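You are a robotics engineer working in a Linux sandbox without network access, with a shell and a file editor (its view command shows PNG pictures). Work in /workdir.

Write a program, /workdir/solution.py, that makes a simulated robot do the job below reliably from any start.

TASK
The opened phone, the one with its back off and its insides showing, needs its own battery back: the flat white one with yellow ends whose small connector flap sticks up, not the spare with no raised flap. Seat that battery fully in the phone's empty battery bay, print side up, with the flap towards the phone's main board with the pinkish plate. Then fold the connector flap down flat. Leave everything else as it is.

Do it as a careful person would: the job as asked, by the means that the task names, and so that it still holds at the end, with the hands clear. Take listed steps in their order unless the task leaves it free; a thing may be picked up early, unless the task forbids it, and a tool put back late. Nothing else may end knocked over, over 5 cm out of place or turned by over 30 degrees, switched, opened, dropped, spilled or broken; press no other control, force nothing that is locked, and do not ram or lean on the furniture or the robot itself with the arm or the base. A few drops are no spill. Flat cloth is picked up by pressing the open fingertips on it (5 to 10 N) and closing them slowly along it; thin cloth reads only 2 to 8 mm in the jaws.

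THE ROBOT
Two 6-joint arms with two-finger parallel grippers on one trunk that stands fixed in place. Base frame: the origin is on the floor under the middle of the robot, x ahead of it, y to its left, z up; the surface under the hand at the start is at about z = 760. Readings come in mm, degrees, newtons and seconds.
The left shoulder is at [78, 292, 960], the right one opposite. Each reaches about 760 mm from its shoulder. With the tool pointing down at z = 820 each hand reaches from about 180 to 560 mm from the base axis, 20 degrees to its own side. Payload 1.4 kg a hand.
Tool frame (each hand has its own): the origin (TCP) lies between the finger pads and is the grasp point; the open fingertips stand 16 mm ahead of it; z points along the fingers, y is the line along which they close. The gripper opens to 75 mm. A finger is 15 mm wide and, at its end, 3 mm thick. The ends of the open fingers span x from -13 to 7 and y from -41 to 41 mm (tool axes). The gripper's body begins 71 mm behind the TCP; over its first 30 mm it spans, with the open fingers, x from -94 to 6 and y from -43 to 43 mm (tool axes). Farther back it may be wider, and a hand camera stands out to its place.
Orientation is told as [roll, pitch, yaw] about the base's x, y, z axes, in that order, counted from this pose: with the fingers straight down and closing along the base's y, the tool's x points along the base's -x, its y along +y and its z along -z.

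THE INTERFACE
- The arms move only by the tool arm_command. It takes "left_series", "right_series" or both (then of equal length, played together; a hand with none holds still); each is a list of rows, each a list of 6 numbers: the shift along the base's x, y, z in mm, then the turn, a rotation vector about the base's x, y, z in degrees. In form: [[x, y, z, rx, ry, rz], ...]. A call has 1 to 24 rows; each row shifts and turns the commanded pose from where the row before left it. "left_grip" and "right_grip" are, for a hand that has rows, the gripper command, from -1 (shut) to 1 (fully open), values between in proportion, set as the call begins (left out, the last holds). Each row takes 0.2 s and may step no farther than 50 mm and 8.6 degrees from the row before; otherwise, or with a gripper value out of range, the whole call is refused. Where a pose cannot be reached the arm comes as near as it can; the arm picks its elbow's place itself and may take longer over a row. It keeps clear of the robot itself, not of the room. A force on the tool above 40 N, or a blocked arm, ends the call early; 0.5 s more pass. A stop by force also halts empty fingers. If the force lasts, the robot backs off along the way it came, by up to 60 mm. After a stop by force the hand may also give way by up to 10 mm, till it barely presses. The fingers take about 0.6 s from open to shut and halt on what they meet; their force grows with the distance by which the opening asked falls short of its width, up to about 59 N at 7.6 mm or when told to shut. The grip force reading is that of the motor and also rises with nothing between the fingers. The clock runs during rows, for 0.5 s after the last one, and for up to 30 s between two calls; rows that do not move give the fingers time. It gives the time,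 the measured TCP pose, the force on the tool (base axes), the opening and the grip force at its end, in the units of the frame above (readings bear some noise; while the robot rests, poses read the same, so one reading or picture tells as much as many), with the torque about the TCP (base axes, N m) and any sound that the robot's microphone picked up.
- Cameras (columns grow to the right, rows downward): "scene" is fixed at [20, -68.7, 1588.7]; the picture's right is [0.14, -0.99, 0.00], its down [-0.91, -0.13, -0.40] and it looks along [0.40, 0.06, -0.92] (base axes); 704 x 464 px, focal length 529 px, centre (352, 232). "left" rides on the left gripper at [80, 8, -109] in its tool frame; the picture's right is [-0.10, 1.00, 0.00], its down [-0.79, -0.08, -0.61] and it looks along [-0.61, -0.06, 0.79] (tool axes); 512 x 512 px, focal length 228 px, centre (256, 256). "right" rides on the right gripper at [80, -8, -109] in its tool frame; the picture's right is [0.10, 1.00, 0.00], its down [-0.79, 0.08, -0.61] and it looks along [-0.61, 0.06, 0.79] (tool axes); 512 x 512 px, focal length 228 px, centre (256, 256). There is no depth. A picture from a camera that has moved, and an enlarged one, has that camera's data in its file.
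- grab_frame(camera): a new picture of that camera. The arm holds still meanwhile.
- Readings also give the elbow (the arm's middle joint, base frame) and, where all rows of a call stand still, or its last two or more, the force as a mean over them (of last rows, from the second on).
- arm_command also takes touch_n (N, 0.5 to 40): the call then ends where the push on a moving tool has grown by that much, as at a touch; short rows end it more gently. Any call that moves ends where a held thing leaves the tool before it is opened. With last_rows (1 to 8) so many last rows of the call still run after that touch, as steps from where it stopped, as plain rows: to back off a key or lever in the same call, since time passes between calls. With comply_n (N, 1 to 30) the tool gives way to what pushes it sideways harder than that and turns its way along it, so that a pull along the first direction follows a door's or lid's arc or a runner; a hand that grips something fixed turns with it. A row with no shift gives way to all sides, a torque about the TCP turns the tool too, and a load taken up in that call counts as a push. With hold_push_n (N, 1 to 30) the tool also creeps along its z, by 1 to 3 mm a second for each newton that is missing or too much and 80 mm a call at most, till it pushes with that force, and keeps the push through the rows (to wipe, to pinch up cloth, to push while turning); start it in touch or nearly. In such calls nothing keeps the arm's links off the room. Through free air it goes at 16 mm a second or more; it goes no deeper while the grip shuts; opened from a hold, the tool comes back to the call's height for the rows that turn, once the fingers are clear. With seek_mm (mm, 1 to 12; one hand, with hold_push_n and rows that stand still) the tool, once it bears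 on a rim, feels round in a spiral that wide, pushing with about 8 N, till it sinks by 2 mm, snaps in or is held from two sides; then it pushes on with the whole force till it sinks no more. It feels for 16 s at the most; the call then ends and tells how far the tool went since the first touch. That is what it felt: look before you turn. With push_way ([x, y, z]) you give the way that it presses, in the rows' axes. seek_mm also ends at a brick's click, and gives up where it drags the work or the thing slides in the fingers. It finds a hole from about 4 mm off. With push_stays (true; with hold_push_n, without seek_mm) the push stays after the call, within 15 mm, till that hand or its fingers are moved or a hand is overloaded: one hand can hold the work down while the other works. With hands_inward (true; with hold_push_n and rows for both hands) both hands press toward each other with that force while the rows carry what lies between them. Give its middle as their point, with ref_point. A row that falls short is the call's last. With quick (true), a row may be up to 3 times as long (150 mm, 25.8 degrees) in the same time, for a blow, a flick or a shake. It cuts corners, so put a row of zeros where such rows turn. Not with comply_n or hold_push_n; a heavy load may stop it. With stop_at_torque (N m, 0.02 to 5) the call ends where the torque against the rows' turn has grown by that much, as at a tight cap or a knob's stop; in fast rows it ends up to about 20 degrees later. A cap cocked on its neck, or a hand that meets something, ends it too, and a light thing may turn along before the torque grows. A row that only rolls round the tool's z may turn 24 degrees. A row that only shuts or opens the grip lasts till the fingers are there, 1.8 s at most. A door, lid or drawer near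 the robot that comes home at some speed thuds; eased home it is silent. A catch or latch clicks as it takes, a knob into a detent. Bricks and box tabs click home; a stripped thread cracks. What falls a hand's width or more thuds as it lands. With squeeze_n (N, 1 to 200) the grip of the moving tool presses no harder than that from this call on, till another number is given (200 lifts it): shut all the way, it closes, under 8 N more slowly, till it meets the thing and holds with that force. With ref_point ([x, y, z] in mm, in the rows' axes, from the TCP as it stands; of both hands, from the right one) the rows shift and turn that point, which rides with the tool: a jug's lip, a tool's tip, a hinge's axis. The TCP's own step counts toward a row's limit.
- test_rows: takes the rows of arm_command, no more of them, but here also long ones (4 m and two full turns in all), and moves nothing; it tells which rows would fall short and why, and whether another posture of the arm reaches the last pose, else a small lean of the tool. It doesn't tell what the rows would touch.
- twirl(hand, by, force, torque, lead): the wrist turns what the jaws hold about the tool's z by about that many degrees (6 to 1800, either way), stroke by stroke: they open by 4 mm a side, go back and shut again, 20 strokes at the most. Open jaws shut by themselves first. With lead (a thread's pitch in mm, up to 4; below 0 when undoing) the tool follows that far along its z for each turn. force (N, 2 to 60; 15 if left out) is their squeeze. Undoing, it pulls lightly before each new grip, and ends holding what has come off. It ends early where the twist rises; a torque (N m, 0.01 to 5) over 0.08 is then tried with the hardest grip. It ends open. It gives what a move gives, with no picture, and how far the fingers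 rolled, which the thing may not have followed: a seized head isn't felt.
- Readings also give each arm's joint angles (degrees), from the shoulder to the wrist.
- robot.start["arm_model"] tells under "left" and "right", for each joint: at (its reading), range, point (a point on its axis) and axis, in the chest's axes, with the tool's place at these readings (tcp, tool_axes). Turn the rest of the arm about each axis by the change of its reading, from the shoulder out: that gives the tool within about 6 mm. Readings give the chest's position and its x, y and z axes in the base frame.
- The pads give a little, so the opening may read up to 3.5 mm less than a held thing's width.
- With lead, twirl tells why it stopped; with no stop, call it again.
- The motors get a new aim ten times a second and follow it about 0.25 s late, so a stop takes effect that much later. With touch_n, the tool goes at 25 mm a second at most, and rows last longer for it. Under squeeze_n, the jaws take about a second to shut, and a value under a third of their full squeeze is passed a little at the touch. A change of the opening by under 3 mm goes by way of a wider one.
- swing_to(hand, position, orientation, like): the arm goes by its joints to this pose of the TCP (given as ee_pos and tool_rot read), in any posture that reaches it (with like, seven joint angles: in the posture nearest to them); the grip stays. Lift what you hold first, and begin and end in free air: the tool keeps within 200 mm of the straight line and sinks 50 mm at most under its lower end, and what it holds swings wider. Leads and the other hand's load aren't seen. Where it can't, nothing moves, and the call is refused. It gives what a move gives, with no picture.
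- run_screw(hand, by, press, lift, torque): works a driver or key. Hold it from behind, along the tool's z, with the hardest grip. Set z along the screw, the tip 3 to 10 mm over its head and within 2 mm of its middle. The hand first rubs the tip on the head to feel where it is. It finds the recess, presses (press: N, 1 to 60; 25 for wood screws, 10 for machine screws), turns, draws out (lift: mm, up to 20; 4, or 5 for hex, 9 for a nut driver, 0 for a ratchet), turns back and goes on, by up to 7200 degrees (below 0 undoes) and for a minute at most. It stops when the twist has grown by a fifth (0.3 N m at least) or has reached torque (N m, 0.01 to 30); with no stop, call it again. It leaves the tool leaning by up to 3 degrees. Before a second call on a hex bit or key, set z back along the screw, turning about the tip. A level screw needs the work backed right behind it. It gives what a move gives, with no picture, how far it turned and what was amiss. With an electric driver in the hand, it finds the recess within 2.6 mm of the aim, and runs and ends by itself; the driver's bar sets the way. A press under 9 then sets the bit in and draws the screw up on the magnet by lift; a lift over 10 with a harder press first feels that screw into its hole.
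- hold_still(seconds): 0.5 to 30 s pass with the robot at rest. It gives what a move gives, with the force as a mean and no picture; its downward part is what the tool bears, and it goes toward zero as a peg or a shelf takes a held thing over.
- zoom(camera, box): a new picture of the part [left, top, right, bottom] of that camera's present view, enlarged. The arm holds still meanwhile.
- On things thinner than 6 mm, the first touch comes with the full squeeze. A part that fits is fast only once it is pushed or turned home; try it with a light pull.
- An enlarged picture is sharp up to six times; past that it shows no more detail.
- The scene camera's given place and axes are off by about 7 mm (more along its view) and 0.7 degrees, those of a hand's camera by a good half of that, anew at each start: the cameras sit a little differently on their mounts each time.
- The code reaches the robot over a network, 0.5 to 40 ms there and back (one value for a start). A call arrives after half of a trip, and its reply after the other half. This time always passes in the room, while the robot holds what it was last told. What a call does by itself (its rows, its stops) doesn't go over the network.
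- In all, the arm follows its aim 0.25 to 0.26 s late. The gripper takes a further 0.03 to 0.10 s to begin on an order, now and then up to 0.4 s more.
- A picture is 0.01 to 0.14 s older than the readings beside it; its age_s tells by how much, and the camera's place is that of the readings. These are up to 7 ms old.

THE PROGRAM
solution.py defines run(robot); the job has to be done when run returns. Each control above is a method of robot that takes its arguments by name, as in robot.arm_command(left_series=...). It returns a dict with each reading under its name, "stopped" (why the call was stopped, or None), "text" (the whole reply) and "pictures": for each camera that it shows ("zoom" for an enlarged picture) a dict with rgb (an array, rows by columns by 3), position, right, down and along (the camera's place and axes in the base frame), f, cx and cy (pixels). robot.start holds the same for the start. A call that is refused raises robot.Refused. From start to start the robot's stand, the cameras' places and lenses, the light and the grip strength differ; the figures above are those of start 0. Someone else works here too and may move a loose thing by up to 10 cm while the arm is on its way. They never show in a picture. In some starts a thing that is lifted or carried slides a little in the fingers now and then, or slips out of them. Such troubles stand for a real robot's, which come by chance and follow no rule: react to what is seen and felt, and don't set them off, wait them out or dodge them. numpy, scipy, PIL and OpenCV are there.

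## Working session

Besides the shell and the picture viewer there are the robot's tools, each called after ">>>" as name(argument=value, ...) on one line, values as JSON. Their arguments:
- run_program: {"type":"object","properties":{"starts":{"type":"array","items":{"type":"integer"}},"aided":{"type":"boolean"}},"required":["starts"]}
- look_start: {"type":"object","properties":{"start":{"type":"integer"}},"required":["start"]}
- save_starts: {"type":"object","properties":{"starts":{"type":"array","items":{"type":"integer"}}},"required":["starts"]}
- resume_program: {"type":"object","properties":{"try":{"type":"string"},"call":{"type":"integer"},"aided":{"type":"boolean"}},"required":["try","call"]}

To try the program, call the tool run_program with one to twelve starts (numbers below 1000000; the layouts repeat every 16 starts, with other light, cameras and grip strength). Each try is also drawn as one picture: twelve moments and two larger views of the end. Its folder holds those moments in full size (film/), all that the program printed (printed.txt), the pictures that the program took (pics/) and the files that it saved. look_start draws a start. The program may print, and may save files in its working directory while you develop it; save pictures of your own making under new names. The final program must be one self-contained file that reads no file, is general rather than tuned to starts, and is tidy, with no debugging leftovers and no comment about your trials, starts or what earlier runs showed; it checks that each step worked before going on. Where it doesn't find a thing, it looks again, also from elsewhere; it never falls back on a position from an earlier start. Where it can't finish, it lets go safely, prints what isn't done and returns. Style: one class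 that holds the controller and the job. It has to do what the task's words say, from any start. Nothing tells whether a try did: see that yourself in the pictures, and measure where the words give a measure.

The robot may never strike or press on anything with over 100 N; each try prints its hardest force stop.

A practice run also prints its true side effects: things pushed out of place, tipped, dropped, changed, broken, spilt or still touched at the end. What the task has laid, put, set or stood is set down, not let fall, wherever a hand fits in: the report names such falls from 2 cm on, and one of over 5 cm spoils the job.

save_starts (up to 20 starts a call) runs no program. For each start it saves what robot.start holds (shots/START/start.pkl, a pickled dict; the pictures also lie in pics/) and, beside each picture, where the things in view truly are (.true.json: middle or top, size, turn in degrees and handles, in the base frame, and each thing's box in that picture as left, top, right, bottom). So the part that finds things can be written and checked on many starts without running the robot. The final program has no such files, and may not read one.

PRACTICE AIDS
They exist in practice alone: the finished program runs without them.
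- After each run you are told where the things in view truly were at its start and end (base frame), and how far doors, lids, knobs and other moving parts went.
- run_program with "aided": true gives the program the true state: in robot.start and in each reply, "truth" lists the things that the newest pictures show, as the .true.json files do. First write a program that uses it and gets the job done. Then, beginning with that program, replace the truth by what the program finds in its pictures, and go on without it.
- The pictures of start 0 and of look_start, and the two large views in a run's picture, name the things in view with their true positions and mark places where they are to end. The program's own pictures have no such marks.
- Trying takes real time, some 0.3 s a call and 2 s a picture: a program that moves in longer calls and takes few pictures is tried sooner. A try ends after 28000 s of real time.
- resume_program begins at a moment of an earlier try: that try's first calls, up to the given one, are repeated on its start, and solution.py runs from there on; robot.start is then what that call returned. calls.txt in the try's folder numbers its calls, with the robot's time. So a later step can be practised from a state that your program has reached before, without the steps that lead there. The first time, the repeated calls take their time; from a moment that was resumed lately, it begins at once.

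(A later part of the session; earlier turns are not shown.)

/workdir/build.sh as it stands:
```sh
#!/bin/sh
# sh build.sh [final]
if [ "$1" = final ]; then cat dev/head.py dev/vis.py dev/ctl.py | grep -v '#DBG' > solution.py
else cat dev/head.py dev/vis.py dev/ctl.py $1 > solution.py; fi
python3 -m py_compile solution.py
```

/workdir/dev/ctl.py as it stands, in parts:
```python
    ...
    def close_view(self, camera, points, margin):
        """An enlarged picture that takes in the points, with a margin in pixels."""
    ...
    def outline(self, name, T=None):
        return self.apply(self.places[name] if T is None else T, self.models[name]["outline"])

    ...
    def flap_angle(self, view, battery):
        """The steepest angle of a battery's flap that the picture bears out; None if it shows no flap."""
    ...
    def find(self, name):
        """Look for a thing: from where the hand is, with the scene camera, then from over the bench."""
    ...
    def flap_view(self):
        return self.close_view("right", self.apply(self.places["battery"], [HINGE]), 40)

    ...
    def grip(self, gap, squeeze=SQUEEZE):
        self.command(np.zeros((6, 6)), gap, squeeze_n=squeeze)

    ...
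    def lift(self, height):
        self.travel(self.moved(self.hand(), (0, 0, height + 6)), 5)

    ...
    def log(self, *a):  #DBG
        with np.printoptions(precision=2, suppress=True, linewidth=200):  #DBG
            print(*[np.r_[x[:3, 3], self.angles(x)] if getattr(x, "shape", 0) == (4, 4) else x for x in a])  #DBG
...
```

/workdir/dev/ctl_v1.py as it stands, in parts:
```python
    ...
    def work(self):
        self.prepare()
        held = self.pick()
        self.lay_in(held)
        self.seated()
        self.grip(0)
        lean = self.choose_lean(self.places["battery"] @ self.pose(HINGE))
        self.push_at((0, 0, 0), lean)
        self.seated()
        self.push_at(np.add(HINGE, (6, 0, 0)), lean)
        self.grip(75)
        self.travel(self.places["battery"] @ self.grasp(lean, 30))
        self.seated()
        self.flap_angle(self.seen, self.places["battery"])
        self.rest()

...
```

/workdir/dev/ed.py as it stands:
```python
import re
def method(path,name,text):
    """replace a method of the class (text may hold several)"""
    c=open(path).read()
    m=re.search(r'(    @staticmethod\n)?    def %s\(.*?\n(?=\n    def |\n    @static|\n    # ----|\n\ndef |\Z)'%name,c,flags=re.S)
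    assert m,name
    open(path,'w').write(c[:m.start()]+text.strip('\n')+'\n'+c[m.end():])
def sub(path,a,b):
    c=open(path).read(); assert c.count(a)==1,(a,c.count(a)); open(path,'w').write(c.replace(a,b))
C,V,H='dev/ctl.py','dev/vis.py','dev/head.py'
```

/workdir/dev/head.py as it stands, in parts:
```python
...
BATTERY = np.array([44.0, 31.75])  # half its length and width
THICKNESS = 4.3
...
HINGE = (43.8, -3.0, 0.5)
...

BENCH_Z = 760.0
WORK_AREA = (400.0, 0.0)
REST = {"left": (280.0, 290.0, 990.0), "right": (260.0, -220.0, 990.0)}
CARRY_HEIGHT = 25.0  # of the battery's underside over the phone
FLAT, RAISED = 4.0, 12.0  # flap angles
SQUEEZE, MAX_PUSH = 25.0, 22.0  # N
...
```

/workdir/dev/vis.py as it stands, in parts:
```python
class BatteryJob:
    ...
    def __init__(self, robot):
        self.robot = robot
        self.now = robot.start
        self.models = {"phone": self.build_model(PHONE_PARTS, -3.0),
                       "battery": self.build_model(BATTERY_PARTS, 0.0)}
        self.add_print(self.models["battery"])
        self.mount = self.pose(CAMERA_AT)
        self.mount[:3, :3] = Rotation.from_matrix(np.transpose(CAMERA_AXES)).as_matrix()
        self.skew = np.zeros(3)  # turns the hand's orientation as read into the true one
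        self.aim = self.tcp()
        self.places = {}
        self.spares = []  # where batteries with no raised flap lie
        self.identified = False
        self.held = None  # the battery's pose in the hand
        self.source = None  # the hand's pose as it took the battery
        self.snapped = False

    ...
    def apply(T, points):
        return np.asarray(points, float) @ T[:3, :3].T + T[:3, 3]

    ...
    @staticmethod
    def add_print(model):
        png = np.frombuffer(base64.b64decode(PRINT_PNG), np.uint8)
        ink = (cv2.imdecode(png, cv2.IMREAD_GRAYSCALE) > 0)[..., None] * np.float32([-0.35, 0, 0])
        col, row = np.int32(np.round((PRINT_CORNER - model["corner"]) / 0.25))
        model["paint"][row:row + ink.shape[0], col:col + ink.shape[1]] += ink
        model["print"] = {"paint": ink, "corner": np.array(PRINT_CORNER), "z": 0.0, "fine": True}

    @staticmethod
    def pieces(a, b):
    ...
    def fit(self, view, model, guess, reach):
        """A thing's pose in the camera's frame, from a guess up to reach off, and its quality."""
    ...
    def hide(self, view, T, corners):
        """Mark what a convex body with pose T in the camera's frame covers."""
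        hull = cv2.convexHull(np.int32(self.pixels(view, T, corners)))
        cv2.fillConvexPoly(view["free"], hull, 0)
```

```bash
cd /workdir && cat dev/ctl.py | head -420
```

```text
    # ---- looking ----

    def view(self, picture, on_hand):
        view = dict(picture, tones=self.tones(picture["rgb"]),
                    free=np.ones(picture["rgb"].shape[:2], np.uint8))
        if on_hand:
            view["camera"] = self.hand() @ self.mount
            for side in (-1, 1):
                self.hide(view, np.linalg.inv(self.mount), self.on_finger(FINGER_HULL, side))
            body = [(x, y, z) for x, z in ((-7, 70), (0, 300)) for y in (-70, 70)]
            self.hide(view, np.linalg.inv(self.mount), body)
        else:
            axes = np.transpose([picture[k] for k in ("right", "down", "along")])
            view["camera"] = self.pose(picture["position"])
            view["camera"][:3, :3] = Rotation.from_matrix(axes).as_matrix()
        return view

    def on_finger(self, points, side):
        return np.add(points, (0, self.now["right_finger_gap"] / 2, 0)) * (1, side, 1)

    def whole_view(self, camera):
        return self.view(self.robot.grab_frame(camera=camera)["pictures"][camera], camera == "right")

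    def close_view(self, camera, points, margin):
        """An enlarged picture that takes in the points, with a margin in pixels."""
        lens = self.view(self.robot.start["pictures"][camera], camera == "right")
        size = np.array(lens["rgb"].shape[1::-1])
        at = np.clip(self.pixels(lens, np.linalg.inv(lens["camera"]), points), 0, size)
        share = np.clip(((np.ptp(at, axis=0) + 2 * margin) / size).max(), 1 / 6, 1)
        low = np.clip((at.min(0) + at.max(0) - share * size) / 2, 0, size - share * size)
        reply = self.robot.zoom(camera=camera, box=np.int32([*low, *(low + share * size)]).tolist())
        return self.view(reply["pictures"]["zoom"], camera == "right")

    def outline(self, name, T=None):
        return self.apply(self.places[name] if T is None else T, self.models[name]["outline"])

    def measure(self, view, name, guess, reach):
        """A thing's pose in the base frame, or None if the picture doesn't show it near the guess."""
        T, quality = self.fit(view, self.models[name], np.linalg.inv(view["camera"]) @ guess, reach)
        self.fits = getattr(self, "fits", []) + [({k: np.copy(view[k]) if k == "free" else view[k] for k in view if k != "tones"}, name, guess, reach, quality)]  #DBG
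        T = view["camera"] @ T
        self.log("  fit", name, reach, round(quality, 2), T)  #DBG
        return T if quality > 0.55 and T[2, 2] > 0.7 else None

    def flap_angle(self, view, battery):
        """The steepest angle of a battery's flap that the picture bears out; None if it shows no flap."""
        share = (np.arange(12) + 0.5) / 12
        points = np.vstack([np.dstack(np.meshgrid(x0 + share * (x1 - x0), y0 + share * (y1 - y0), z))
                            for x0, x1, y0, y1, z, _ in FLAP_PARTS])
        paint = np.vstack([np.tile(self.tones(part[5]), (12, 12, 1)) for part in FLAP_PARTS])
        angles, scores = np.arange(-4, 72, 2), []
        for angle in angles:
            T = np.linalg.inv(view["camera"]) @ battery @ self.pose(HINGE, (0, -angle, 0))
            tones, free = self.sample(view, T, points, 0)
            scores.append(free.all() * cv2.matchTemplate(tones, paint, cv2.TM_CCOEFF_NORMED)[0, 0])
        best = max(scores)
        self.log("  flap", angles[np.argmax(scores)], round(best, 2), angles[np.greater(scores, best - 0.04)].max())  #DBG
        return angles[np.greater(scores, best - 0.04)].max() if best > 0.55 else None

    def calibrate_camera(self):
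        """Find where the hand's camera really sits from how it sees the open fingers."""
        edges = np.array([(middle, half, np.multiply(out, (1, side, 1)), (1, 0.5, 0.1))
                          for side in (-1, 1) for a, b, out in FINGER_OUTLINE
                          for middle, half in self.pieces(*self.on_finger([a, b], side))])
        view = self.close_view("right", self.apply(self.hand(), edges[:, 0]), 22)
        view["free"][:] = 1
        T = np.linalg.inv(self.mount)
        shifts = np.mgrid[-12:12.1:0.6, -12:12.1:0.6, -12:12.1:1.5].reshape(3, -1).T
        points = edges[:, 0] + (shifts @ T[:3, :3])[:, None]
        outer, inner = (self.sample(view, T, points + d * edges[:, 2], 0.6)[0] for d in (0.7, -0.7))
        score = np.clip((outer - inner) @ edges[0, 3], -0.1, 0.15).sum(1)
        T = guess = self.moved(T, shifts[score.argmax()])
        for reach in (1.2, 0.7):
            T, suited = self.solve(T, self.edge_cues(view, T, edges, reach), 0.2, guess, (5, 0.25))
        self.log("mount", suited * 1, np.linalg.inv(T)[:3, 3] - CAMERA_AT, self.change(guess, T))  #DBG
        if suited.mean() < 0.7:
            return False
        self.mount = np.linalg.inv(T)
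        return True

    def is_spare(self, view, battery):
        """Whether this is a battery with no raised flap; once the right one is known, none is added."""
        angle = self.flap_angle(view, battery)
        if not self.identified and angle is not None and angle < RAISED:
            self.spares.append(battery[:2, 3])
        return any(np.linalg.norm(battery[:2, 3] - place) < 45 for place in self.spares)

    def spot(self, camera, name, centre, radius):
        """Search a whole picture for a thing, and check each match in an enlarged one."""
        for score, guess in self.search(self.whole_view(camera), self.models[name], centre, radius):
            self.log(" match", camera, name, round(score, 2), guess)  #DBG
            if score < 0.35:
                break
            view = self.close_view(camera, self.outline(name, guess), 15)
            T = self.measure(view, name, guess, 12)
            if T is not None and not (name == "battery" and self.is_spare(view, T)):
                self.places[name] = T
                return True
        return False

    def find(self, name):
        """Look for a thing: from where the hand is, with the scene camera, then from over the bench."""
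        height = self.places[name][2, 3] if name in self.places else BENCH_Z + 15
        if name in self.places:
            self.rise(height + 110)
            if self.spot("right", name, self.places[name][:3, 3], 150):
                return
            self.rest()
        if self.spot("scene", name, (*WORK_AREA, height), 280):
            return
        for x, y in ((300, -40), (340, 80), (300, -140)):
            self.travel(self.pose((x, y, REST["right"][2] - 20), (0, 0, 30)))
            if self.spot("right", name, (*WORK_AREA, height), 280):
                return
        raise RuntimeError(f"the {name} was not found")

    def look(self, *names, reach=3):
        """Measure things near their last places in one hand picture; tells whether all are there.

        The battery is named first, since it may cover part of the phone.
        """
        view = self.close_view("right", np.vstack([self.outline(name) for name in names]), 10 + reach)
        for name in names:
            found = (self.measure(view, name, self.places[name], r) for r in (3, 6, 12, 24) if r >= reach)
            T = next((T for T in found if T is not None), None)
            if T is None:
                return False
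            self.places[name] = T
            if name == "battery":
                box = [(x, y, z) for x in (-44.7, 44.7) for y in (-32.2, 32.2) for z in (0, -THICKNESS)]
                self.hide(view, np.linalg.inv(view["camera"]) @ T, box)
        return True

    def flap_view(self):
        return self.close_view("right", self.apply(self.places["battery"], [HINGE]), 40)

    def level_by_phone(self):
        """The phone lies flat, so the tilt that it seems to have is the hand's own."""
        before = self.hand()
        self.skew = self.skew + np.degrees(np.cross(self.places["phone"][:3, 2], (0, 0, 1)))
        self.places["phone"] = self.hand() @ np.linalg.inv(before) @ self.places["phone"]
        self.log("skew", self.skew, self.places["phone"])  #DBG

    # ---- the arm ----

    def tcp(self, side="right"):
        return self.pose(self.now[side + "_ee_pos"], self.now[side + "_tool_rot"])

    def hand(self):
        return self.moved(self.tcp() @ self.pose(np.negative(TCP_IN_HAND)), 0, self.skew)

    def tcp_for(self, hand):
        return self.moved(hand, 0, -self.skew) @ self.pose(TCP_IN_HAND)

    def joint_room(self, hand):
        """By how many degrees the joints stay inside their useful range at this pose."""
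        arm = self.robot.start["arm_model"]["right"]
        chest = self.pose(self.now["chest position"])
        chest[:3, :3] = np.transpose(self.now["chest axes"])
        goal = np.linalg.inv(chest) @ self.tcp_for(hand) @ self.pose(rpy=(0, 180, 0))
        tool = self.pose(arm["tcp"])
        tool[:3, :3] = np.transpose(arm["tool_axes"])
        low, high = np.transpose(arm["range"])
        low[3] += 22  # a stretched elbow steers poorly
        joints = np.array(arm["at"])
        for _ in range(40):
            T, points, axes = np.eye(4), [], []
            for point, axis, angle in zip(arm["point"], np.array(arm["axis"]), joints - arm["at"]):
                points.append(self.apply(T, point))
                axes.append(T[:3, :3] @ axis)
                T = T @ self.moved(self.pose(point), 0, axis * angle) @ self.pose(np.negative(point))
            T = T @ tool
            error = self.change(T, goal)
            if np.abs(error).max() < 0.2:
                return np.minimum(joints - low, high - joints)[high > low].min()
            J = np.c_[np.radians(np.cross(axes, T[:3, 3] - points)), axes].T
            step = np.linalg.solve(J.T @ J + 0.01 * np.eye(len(joints)), J.T @ error)
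            joints = np.clip(joints + step * min(1, 20 / np.abs(step).max()), low, high)
        return -np.abs(error).max()

    def command(self, rows, gap=None, **options):
        """Play rows on the right arm; tells whether they ran to their end."""
        if gap is not None:
            options["right_grip"] = float(np.clip(gap / 37.5 - 1, -1, 1))
        for first in range(0, len(rows), 24):
            part = np.array(rows[first:first + 24], float)
            self.now = self.robot.arm_command(right_series=part.tolist(), **options)
            for row in part:
                self.aim = self.moved(self.aim, row[:3], row[3:])
            self.snapped = self.snapped or "snap" in self.now["text"]
            self.trace()  #DBG
            if self.now["stopped"] or "out of reach" in self.now["text"] or np.linalg.norm(self.lag()[:3]) > 45:
                self.aim = self.tcp()
                return False
        return True

    def lag(self):
        return self.change(self.tcp(), self.aim)

    def grip(self, gap, squeeze=SQUEEZE):
        self.command(np.zeros((6, 6)), gap, squeeze_n=squeeze)

    @staticmethod
    def eased(move, pace):
        """Rows for a move that starts and ends gently; pace is its mean speed in mm a row."""
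        count = int(max(np.linalg.norm(move[:3]) / pace, np.linalg.norm(move[3:]) / 5)) + 1
        return np.outer(np.diff(0.5 - 0.5 * np.cos(np.linspace(0, np.pi, count + 1))), move)

    def travel(self, hand, pace=20):
        return self.command(self.eased(self.change(self.aim, self.tcp_for(hand)), pace))

    def rise(self, height):
        hand = self.hand()
        if hand[2, 3] < height - 5:
            goal = self.moved(hand, (0, 0, height - hand[2, 3]))
            self.travel(self.within_reach(goal), 12)

    def within_reach(self, hand):
        """The pose, with the wrist leaned towards the shoulder if the arm needs that."""
        way = hand[:3, 3] - self.robot.start["arm_model"]["right"]["point"][0]
        axis = np.array([way[1], -way[0], 0]) / np.hypot(*way[:2])
        leaned = (self.moved(hand, 0, axis * lean) for lean in range(0, 30, 4))
        return next((T for T in leaned if self.joint_room(T) > 4), hand)

    def rest(self):
        """Draw the hand up and back from the bench, then aside, out of the scene camera's view."""
        self.rise(BENCH_Z + 100)
        (x, y, z), hand = REST["right"], self.hand()
        back = self.pose((x, max(hand[1, 3], y), z - 70), (0, 0, self.angles(hand)[2] / 2))
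        if hand[2, 3] < z - 20:
            self.travel(self.within_reach(back), 25)
        self.travel(self.pose((x, y, z)), 25)

    def settle(self, hand, tolerance):
        """Work the soft, sticking arm onto a pose; tolerance is (across, up and down, degrees).

        It counts as there, too, if the fingers bear on something just short of it.
        """
        limits = np.repeat(tolerance, (2, 1, 3))
        for _ in range(10):
            error, lag = self.change(self.tcp(), self.tcp_for(hand)), self.lag()
            if -2.5 < error[2] < 0 and lag[2] < -BEARING_LAG:
                error[2] = 0
            if (np.abs(error) < limits).all():
                return True
            most = np.abs(error) + MAX_LAG
            if not self.command(self.eased(np.clip(lag + 0.7 * error, -most, most) - lag, 4)):
                break
        return False

    def lift(self, height):
        self.travel(self.moved(self.hand(), (0, 0, height + 6)), 5)

    # ---- the job ----

    def grasp(self, attitude, height):
        """The hand's pose in the battery's frame, its lowest corner this high over the printed face."""
        return self.pose((0, 0, height + 5 * abs(np.sin(np.radians(attitude[1])))), attitude)

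    def choose_attitude(self, *frames):
        """The most upright attitude of the fingers in which the arm works freely at all these frames."""
        leans = (0, -5, -10, -15, -20, -25, -30, -35, 10, 20)
        attitudes, rooms = [(0, lean, turn) for turn in (0, 180) for lean in leans], []
        for attitude in attitudes:
            rooms.append(min(self.joint_room(T @ self.grasp(attitude, h)) for T in frames for h in (-5, 30)))
            if rooms[-1] > 8:
                break
        self.log("lean", attitudes[np.argmax(rooms)], np.array(rooms))  #DBG
        return attitudes[np.argmax(rooms)]

    def visit(self, name, height):
        """Hover over a thing and measure it, following it if it has been moved."""
        for _ in range(4):
            place = self.pose(self.places[name][:3, 3], (0, 0, self.angles(self.places[name])[2]))
            self.rise(place[2, 3] + height - 15)
            self.travel(self.within_reach(place @ self.grasp(self.choose_attitude(place), height)))
            if self.look(name, reach=24):
                return
            self.find(name)
        raise RuntimeError(f"the {name} could not be measured")

    def prepare(self):
        """Clear the view, find both things, and match the hand's camera to the fingers."""
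        move = self.change(self.tcp("left"), self.pose(REST["left"]))
        self.now = self.robot.arm_command(left_series=self.eased(move, 25).tolist())
        self.rest()
        self.find("phone")
        self.find("battery")
        over = self.places["phone"] @ self.grasp(self.choose_attitude(self.places["phone"]), 170)
        self.travel(self.within_reach(self.moved(over, (REST["right"][0] - over[0, 3], 0, 0))))
        for height in (70, 50, 90, 110, 140):
            self.visit("phone", height)
            if self.calibrate_camera() and self.look("phone", reach=12):
                self.level_by_phone()
                return
        raise RuntimeError("the fingers could not be made out in the hand's camera")

    def holding(self):
        """Whether the fingers have the battery, and nothing else, between them."""
        return self.held is not None and -3.5 < self.now["right_finger_gap"] - 2 * BATTERY[1] < 1.3

    def check_hold(self, *others):
        """Whether the battery is still in the fingers; measures how it sits there now."""
        self.places["battery"] = self.hand() @ self.held
        if not (self.holding() and self.look("battery", *others)):
            return False
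        self.held = np.linalg.inv(self.hand()) @ self.places["battery"]
        self.log("held", np.linalg.inv(self.held))  #DBG
        return np.linalg.inv(self.held)[2, 3] < 3

    def pick(self, along):
        """Take the battery by its long sides, this far from its middle; tells whether it came up."""
        def grasp_at(height):
            return self.places["battery"] @ self.pose((along, 0, 0)) @ self.grasp(attitude, height)

        self.grip(75)
        attitude = self.choose_attitude(*(T @ self.pose((along, 0, 0)) for T in self.places.values()))
        # Where the battery rests on the phone or lies aslant, the fingertips stay over its underside.
        propped = self.fit_in_bay()[0] > -110 or self.places["battery"][2, 2] < np.cos(np.radians(5))
        depth = THICKNESS - 1.2 if propped else THICKNESS + 0.2
        for height in (22, 8):
            before = self.places["battery"]
            self.settle(grasp_at(height), (1 + height / 10, 1.5 + height / 6, 1))
            if not self.look("battery") or np.abs(self.change(before, self.places["battery"])).max() > height:
                return False
            if not self.identified and self.is_spare(self.flap_view(), self.places["battery"]):
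                self.find("battery")
                return False
        self.identified = True
        for _ in range(2):
            self.settle(grasp_at(-depth), (1.5, 0.6, 1))
            if not self.look("battery"):
                return False
            off = (np.linalg.inv(grasp_at(-depth)) @ self.hand())[:3, 3]
            self.log("before grip", off, np.linalg.inv(self.places["battery"]) @ self.hand())  #DBG
            if abs(off[2]) < 0.8:
                break
        if off[2] > depth - 1.5 or np.abs(off).max() > 6:
            return False
        self.grip(2 * BATTERY[1] - 8)
        self.source = self.hand()
        self.held = np.linalg.inv(self.source) @ self.places["battery"]
        if not self.holding():
            self.grip(75)
            return False
        self.lift(max(15, self.places["phone"][2, 3] + CARRY_HEIGHT - self.source[2, 3]))
        return self.check_hold()

    def fit_in_bay(self):
        """The battery's least play to the bay's walls, and how high its corners stand over the rails."""
        T = np.linalg.inv(self.places["phone"]) @ self.places["battery"]
        signs = np.array([(x, y) for x in (-1, 1) for y in (-1, 1)])
        corners = self.apply(T, np.c_[signs * BATTERY, np.zeros(4)])
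        self.log("in bay", T, (BAY - signs * corners[:, :2]).min(0), corners[:, 2])  #DBG
        return (BAY - signs * corners[:, :2]).min(), corners[:, 2]

    def lay_in(self):
        """Carry the battery over, line it up with the bay and let go in its mouth."""
        def over_bay(height):
            return self.places["phone"] @ self.pose((0, 0, THICKNESS + height)) @ np.linalg.inv(self.held)

        self.travel(over_bay(max(CARRY_HEIGHT, self.hand()[2, 3] - self.places["phone"][2, 3]) + 4), 12)
        height = 8
        for attempt in range(14):
            if not self.check_hold("phone"):
                if self.check_hold():
                    self.let_go()
                    self.visit("phone", 70)
                return
            play, tops = self.fit_in_bay()
            if play > (0.8 if attempt < 8 else 0.2) and tops.mean() < THICKNESS + 2.5 + attempt / 2:
                self.held = None
                self.grip(72)
                self.lift(20)
                return
            height = 0.7 if tops.mean() < THICKNESS + 12 and play > -2 else 8 if play > -10 else CARRY_HEIGHT
            self.settle(over_bay(height), (0.6, 1.3, 0.5) if height < 2 else (1.2, 2, 0.8))

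    def let_go(self):
        """Set a battery that is still in the fingers down where it was taken."""
        if self.holding():
            self.lift(max(0, self.source[2, 3] + 15 - self.hand()[2, 3]))
            self.travel(self.moved(self.source, (0, 0, self.hand()[2, 3] + 4 - self.source[2, 3])), 12)
        if self.holding():
            self.settle(self.source, (2, 1.5, 1.5))
            self.grip(75)
        if self.held is not None:
            self.places["battery"], self.held = self.hand() @ self.held, None
            self.lift(20)

    def how_it_lies(self):
        """Whether the battery lies flat "in" the bay, in it with one edge on the "rim", or "elsewhere".

        The phone is also looked for under the battery, since both may have been moved together.
        """
        known = self.places["phone"]
        for guess in (known, self.places["battery"]):
            self.places["phone"] = guess
            if self.fit_in_bay()[0] > -30 and self.look("battery", "phone"):
                play, tops = self.fit_in_bay()
                if play > -0.8 and tops.max() < 2:
                    return "in"
                return "rim" if play > -25 and tops.min() < THICKNESS / 2 else "elsewhere"
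        self.places["phone"] = known
        return "elsewhere"

    def nudge(self):
        """Push the battery's raised edge off the rim; once it drops, the fingertips pass over it."""
        def beside(distance, height):
            return self.places["phone"] @ self.pose(out * distance) @ self.grasp(attitude, height)

        attitude = self.choose_attitude(self.places["phone"])
        T = np.linalg.inv(self.places["phone"]) @ self.places["battery"]
        axis = np.abs(T[2, :2] * BATTERY).argmax()
        out = np.eye(3)[axis] * np.sign(T[2, axis])
        start = BATTERY[axis] + T[:3, 3] @ out + (18, 12)[axis]
        self.grip((40, 0)[axis])  # at an end, the fingers straddle the flap
        for height in (20, 9, 1.8):
            self.settle(beside(start, height), (1.5, 0.5 + height / 6, 0.7))
```

```bash
cd /workdir && cat dev/ctl.py | tail -n +421; cat dev/inj.py; cat sq.sh
```

```text
            if not self.look("battery", "phone"):
                return
        for distance in np.linspace(start, BATTERY[axis] + (5.5, 3.0)[axis], 5)[1:]:
            self.settle(beside(distance, 1.8), (1.2, 1, 1))
        self.lift(20)

    def press(self, spot, slant, depth):
        """Bring the shut fingertips down a slant onto a spot of the battery; tells whether they got there.

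        The arm is a spring: it presses by being aimed depth farther once the fingers stall.
        """
        def above(height):
            shifted = self.pose(np.add(spot, (-slant * height, 0, 0)))
            return self.places["battery"] @ shifted @ self.grasp(attitude, height)

        attitude = self.choose_attitude(self.places["battery"] @ self.pose(spot))
        self.grip(0)
        self.settle(above(16), (2, 3, 1.5))
        if not self.look("battery"):
            return False
        self.settle(above(11), (1, 2.5, 1.5))
        height = lowest = self.hand()[2, 3] - above(0)[2, 3]
        push = 0
        while push < (depth if height < 4 else depth + 15) and height > -5:
            lag, error = self.lag(), self.change(self.hand(), above(max(height - 5, 0)))
            step = (np.clip(lag + 0.5 * error, -6, 6) - lag) * (height > 2)
            step[2] = -2.5
            if not self.command([step]) or self.now["right_ft_force"][2] > MAX_PUSH:
                break
            height = self.hand()[2, 3] - above(0)[2, 3]
            lowest, push = (height, 0) if height < lowest - 1 else (lowest, push + 2.5)
        there = self.look("battery") and np.abs(self.change(self.hand(), above(0))[:3]).max() < 6
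        self.log("pressed", there, height, np.linalg.inv(self.places["battery"] @ self.pose(spot)) @ self.hand())  #DBG
        self.lift(18)
        return there

    def seat_battery(self):
        """Lay the battery in the bay and press it home, going by how it lies after each step."""
        misses = nudges = presses = 0
        for _ in range(16):
            self.visit("battery", 55)
            lie = self.how_it_lies()
            self.log("LIE", lie)  #DBG
            if lie == "in":
                presses += self.press((0, 0, 0), 0, 10 + 8 * min(presses, 2))
                if presses > (0 if self.snapped else 2) and self.how_it_lies() == "in":
                    return
                continue
            presses, self.snapped = 0, False
            if lie == "rim" and nudges < 3:
                nudges += 1
                self.nudge()
                continue
            nudges = 0
            if self.pick((0, 0, -18, 18)[misses % 4]):
                misses = 0
                self.lay_in()
            else:
                misses += 1
            self.let_go()
        raise RuntimeError("the battery would not go into the bay")

    def fold_flap(self):
        """Press the flap down, and see from the side whether it stays flat."""
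        for depth in (8, 10, 14, 18):
            self.press(np.add(HINGE, (6, 0, 1)), 0.4, depth)
            sides = [self.places["battery"] @ self.pose((20, 0, 50), (0, 0, turn)) for turn in (-75, 75)]
            self.travel(self.within_reach(max(sides, key=lambda T: T[0, 0])))
            if self.look("battery", reach=12):
                angle = self.flap_angle(self.flap_view(), self.places["battery"])
                if angle is not None and angle <= FLAT:
                    return
            self.visit("battery", 55)
        raise RuntimeError("the flap would not stay flat")

    def work(self):
        undone = "the battery is not seated and its flap is not folded down"
        try:
            self.prepare()
            self.seat_battery()
            undone = "the flap is not folded down"
            self.fold_flap()
            undone = "the battery may not be seated"
            if self.how_it_lies() != "in":
                raise RuntimeError("the last look did not show the battery flat in the bay")
            print("The battery is seated and its flap lies flat.")
        except (RuntimeError, self.robot.Refused) as trouble:
            print(f"Not done: {undone} ({trouble}).")
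            self.let_go()
        self.rest()

    def log(self, *a):  #DBG
        with np.printoptions(precision=2, suppress=True, linewidth=200):  #DBG
            print(*[np.r_[x[:3, 3], self.angles(x)] if getattr(x, "shape", 0) == (4, 4) else x for x in a])  #DBG
  #DBG
    def trace(self):  #DBG
        n = self.now  #DBG
        extra = [l for l in n["text"].split("\n") if not l.startswith(("clock", "left", "right_", "right j", "chest"))]  #DBG
        self.log("    .", n["clock"], self.hand().round(3), "lag", self.lag()[:3].round(1), n["right_ft_force"], n["right_finger_gap"], n["right_finger_force"], n["stopped"] or "", *extra)  #DBG


def run(robot):
    job = BatteryJob(robot); job.work()  #DBG
    import pickle; pickle.dump(job.fits, open("fits.pkl", "wb"))  #DBG
    print(" " * 1500); return  #DBG
    BatteryJob(robot).work()


class Faulty(BatteryJob):
    """development only: lets go of the battery at a wrong place once or twice"""
    def lay_in(self):
        if not self.faults:
            return BatteryJob.lay_in(self)
        f = self.faults.pop(0); print("INJECT", f)
        goal = lambda h, off=(0, 0, 0): self.places["phone"] @ self.pose((off[0], off[1], THICKNESS + h), (0, 0, off[2])) @ np.linalg.inv(self.held)
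        if np.isscalar(f):
            d = self.change(self.hand(), goal(29)) * f
            self.travel(self.moved(self.hand(), d[:3] + (0, 0, 3), d[3:]), 12)
        else:
            self.travel(goal(29), 12); self.check_hold("phone"); self.settle(goal(10, f), (1, 2, 1)); self.check_hold("phone"); self.settle(goal(4, f), (.7, 1.5, 1))
        self.grip(72)


def run(robot):
    import pickle, json, os
    job = Faulty(robot)
    cases = json.load(open('/workdir/dev/cases.json'))
    key = int(abs(sum(robot.start['pictures']['scene']['position'])) * 10) % len(cases)
    job.faults = cases[key]
    job.work(); pickle.dump(job.fits, open("fits.pkl", "wb")); print(' ' * 1500)
#!/bin/sh
# compact log
sed -E 's/ +/ /g; s/\[ /[/g; s/ \]/]/g; s/([0-9]\.[0-9])[0-9]{3,}/\1/g' $1/printed.txt | grep -v '^ *$' | grep -v "^{" | cut -c1-170
```

```bash
cd /workdir && cat > /tmp/e1.py <<'EOF'
import sys; sys.path.insert(0,'dev')
from ed import *
method(C,'measure','''
    def measure(self, view, name, guess, reaches):
        """A thing's pose in the base frame, or None if the picture doesn't show it near the guess."""
        found, best = None, LEAST_QUALITY[name]
        for reach in reaches:
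            T, quality = self.fit(view, self.models[name], np.linalg.inv(view["camera"]) @ guess, reach)
            self.fits = getattr(self, "fits", []) + [({k: np.copy(view[k]) if k == "free" else view[k] for k in view if k != "tones"}, name, guess, reach, quality)]  #DBG
            T = view["camera"] @ T
            self.log("  fit", name, reach, round(quality, 2), T)  #DBG
            if quality > best and T[2, 2] > 0.7:
                found, best = T, quality
            if best > GOOD_QUALITY:
                break
        return found
''')
method(C,'is_spare','''
    def is_spare(self, view, battery):
        """Whether this battery is a known spare, or looks like one while the right one is still sought."""
        if any(np.linalg.norm(battery[:2, 3] - place) < 45 for place in self.spares):
            return True
        angle = self.flap_angle(view, battery)
        return not self.identified and angle is not None and angle < RAISED
''')
sub(C,'T = self.measure(view, name, guess, 12)','T = self.measure(view, name, guess, (12, 6))')
method(C,'look','''
    def look(self, *names, reach=3):
        """Measure things near their last places in one hand picture; tells whether all are there.

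        The battery is named first, since it may cover part of the phone.
        """
        self.seen = self.close_view("right", np.vstack([self.outline(name) for name in names]), 10 + reach)
        view = dict(self.seen, free=self.seen["free"].copy())
        for name in names:
            T = self.measure(view, name, self.places[name], [r for r in (3, 6, 12, 24) if r >= reach])
            if T is None:
                return False
            self.places[name] = T
            if name == "battery":
                box = [(x, y, z) for x in (-44.7, 44.7) for y in (-32.2, 32.2) for z in (0, -THICKNESS)]
                self.hide(view, np.linalg.inv(view["camera"]) @ T, box)
        return True
''')
sub(C,'''    def flap_view(self):
        return self.close_view("right", self.apply(self.places["battery"], [HINGE]), 40)

''','')
sub(C,'''        for height in (22, 8):
            before''','''        doubts = []
        for height in (22, 8):
            before''')
sub(C,'''            if not self.identified and self.is_spare(self.flap_view(), self.places["battery"]):
                self.find("battery")
                return False
''','''            doubts.append(self.is_spare(self.seen, self.places["battery"]))
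        if all(doubts):
            self.spares.append(self.places["battery"][:2, 3])
            self.find("battery")
            return False
''')
sub(C,'self.flap_angle(self.flap_view(), self.places["battery"])','self.flap_angle(self.seen, self.places["battery"])')
sub(C,'self.grip(72)\n                self.lift(20)','self.grip(2 * BATTERY[1] + 5)\n                self.lift(20)')
sub(C,'tops.mean() < THICKNESS + 2.5 + attempt / 2','tops.mean() < THICKNESS + 3.2 + attempt / 2')
sub(C,'height = 0.7 if tops','height = 1.6 if tops')
sub(H,'FLAT, RAISED = 4.0, 12.0','FLAT, RAISED = 6.0, 12.0')
sub(H,'''
BENCH_Z = 760.0''','''LEAST_QUALITY = {"phone": 0.68, "battery": 0.55}  # the share of a model's marks that must fit
GOOD_QUALITY = 0.8

BENCH_Z = 760.0''')
sub(V,'''        self.add_print(self.models["battery"])
''','''        self.add_details(self.models["battery"])
''')
sub(V,'''    def add_print(model):
''','''    def add_details(model):
        """Give the battery's model its lettering, and room for the flap in its outline."""
''')
sub(V,'''"z": 0.0, "fine": True}
''','''"z": 0.0, "fine": True}
        model["outline"] = np.vstack([model["outline"], np.add(HINGE, (9, 0, 6))])
''')
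sub(V,'''        self.places = {}
''','''        self.places = {}
        self.seen = None  # the picture in which they were last measured
''')
EOF
python3 /tmp/e1.py && sh build.sh && tail -22 dev/head.py
```

```text
# A finger, with y counted from its pad: lines (from, to, outward) of its outline, and its hull.
FINGER_OUTLINE = [
    ((-4.5, 3.65, 1.8), (-4.5, 7.25, 21.6), (0, 0.98, -0.18)),
    ((-3.5, 0.0, 0.0), (4.0, 0.0, 0.0), (0, -1, 0)),
    ((7.6, 0.0, 2.1), (16.9, 0.0, 12.5), (0, -1, 0)),
    ((-5.5, 1.2, 0.0), (-5.5, 2.3, 0.0), (-0.79, 0, -0.61)),
]
FINGER_HULL = [(-7, -1, -1), (-7, 4.5, -1), (6, -1, -1), (-7, 33, 73), (70, -1, 73), (-7, -1, 73)]

BLACK_LEVEL = 25
TONE_MIX = np.float32([[0.2, 0.2, 0.2], [0.8, -0.8, 0], [0.4, 0.4, -0.8]])
LEAST_QUALITY = {"phone": 0.68, "battery": 0.55}  # the share of a model's marks that must fit
GOOD_QUALITY = 0.8

BENCH_Z = 760.0
WORK_AREA = (400.0, 0.0)
REST = {"left": (280.0, 290.0, 990.0), "right": (260.0, -220.0, 990.0)}
CARRY_HEIGHT = 25.0  # of the battery's underside over the phone
FLAT, RAISED = 6.0, 12.0  # flap angles
SQUEEZE, MAX_PUSH = 25.0, 22.0  # N
MAX_LAG = np.array([10, 10, 12, 3, 3, 3])  # how far the aim may lie beyond the goal
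BEARING_LAG = 10.5  # an aim this far under the hand means that the fingers bear on something
```

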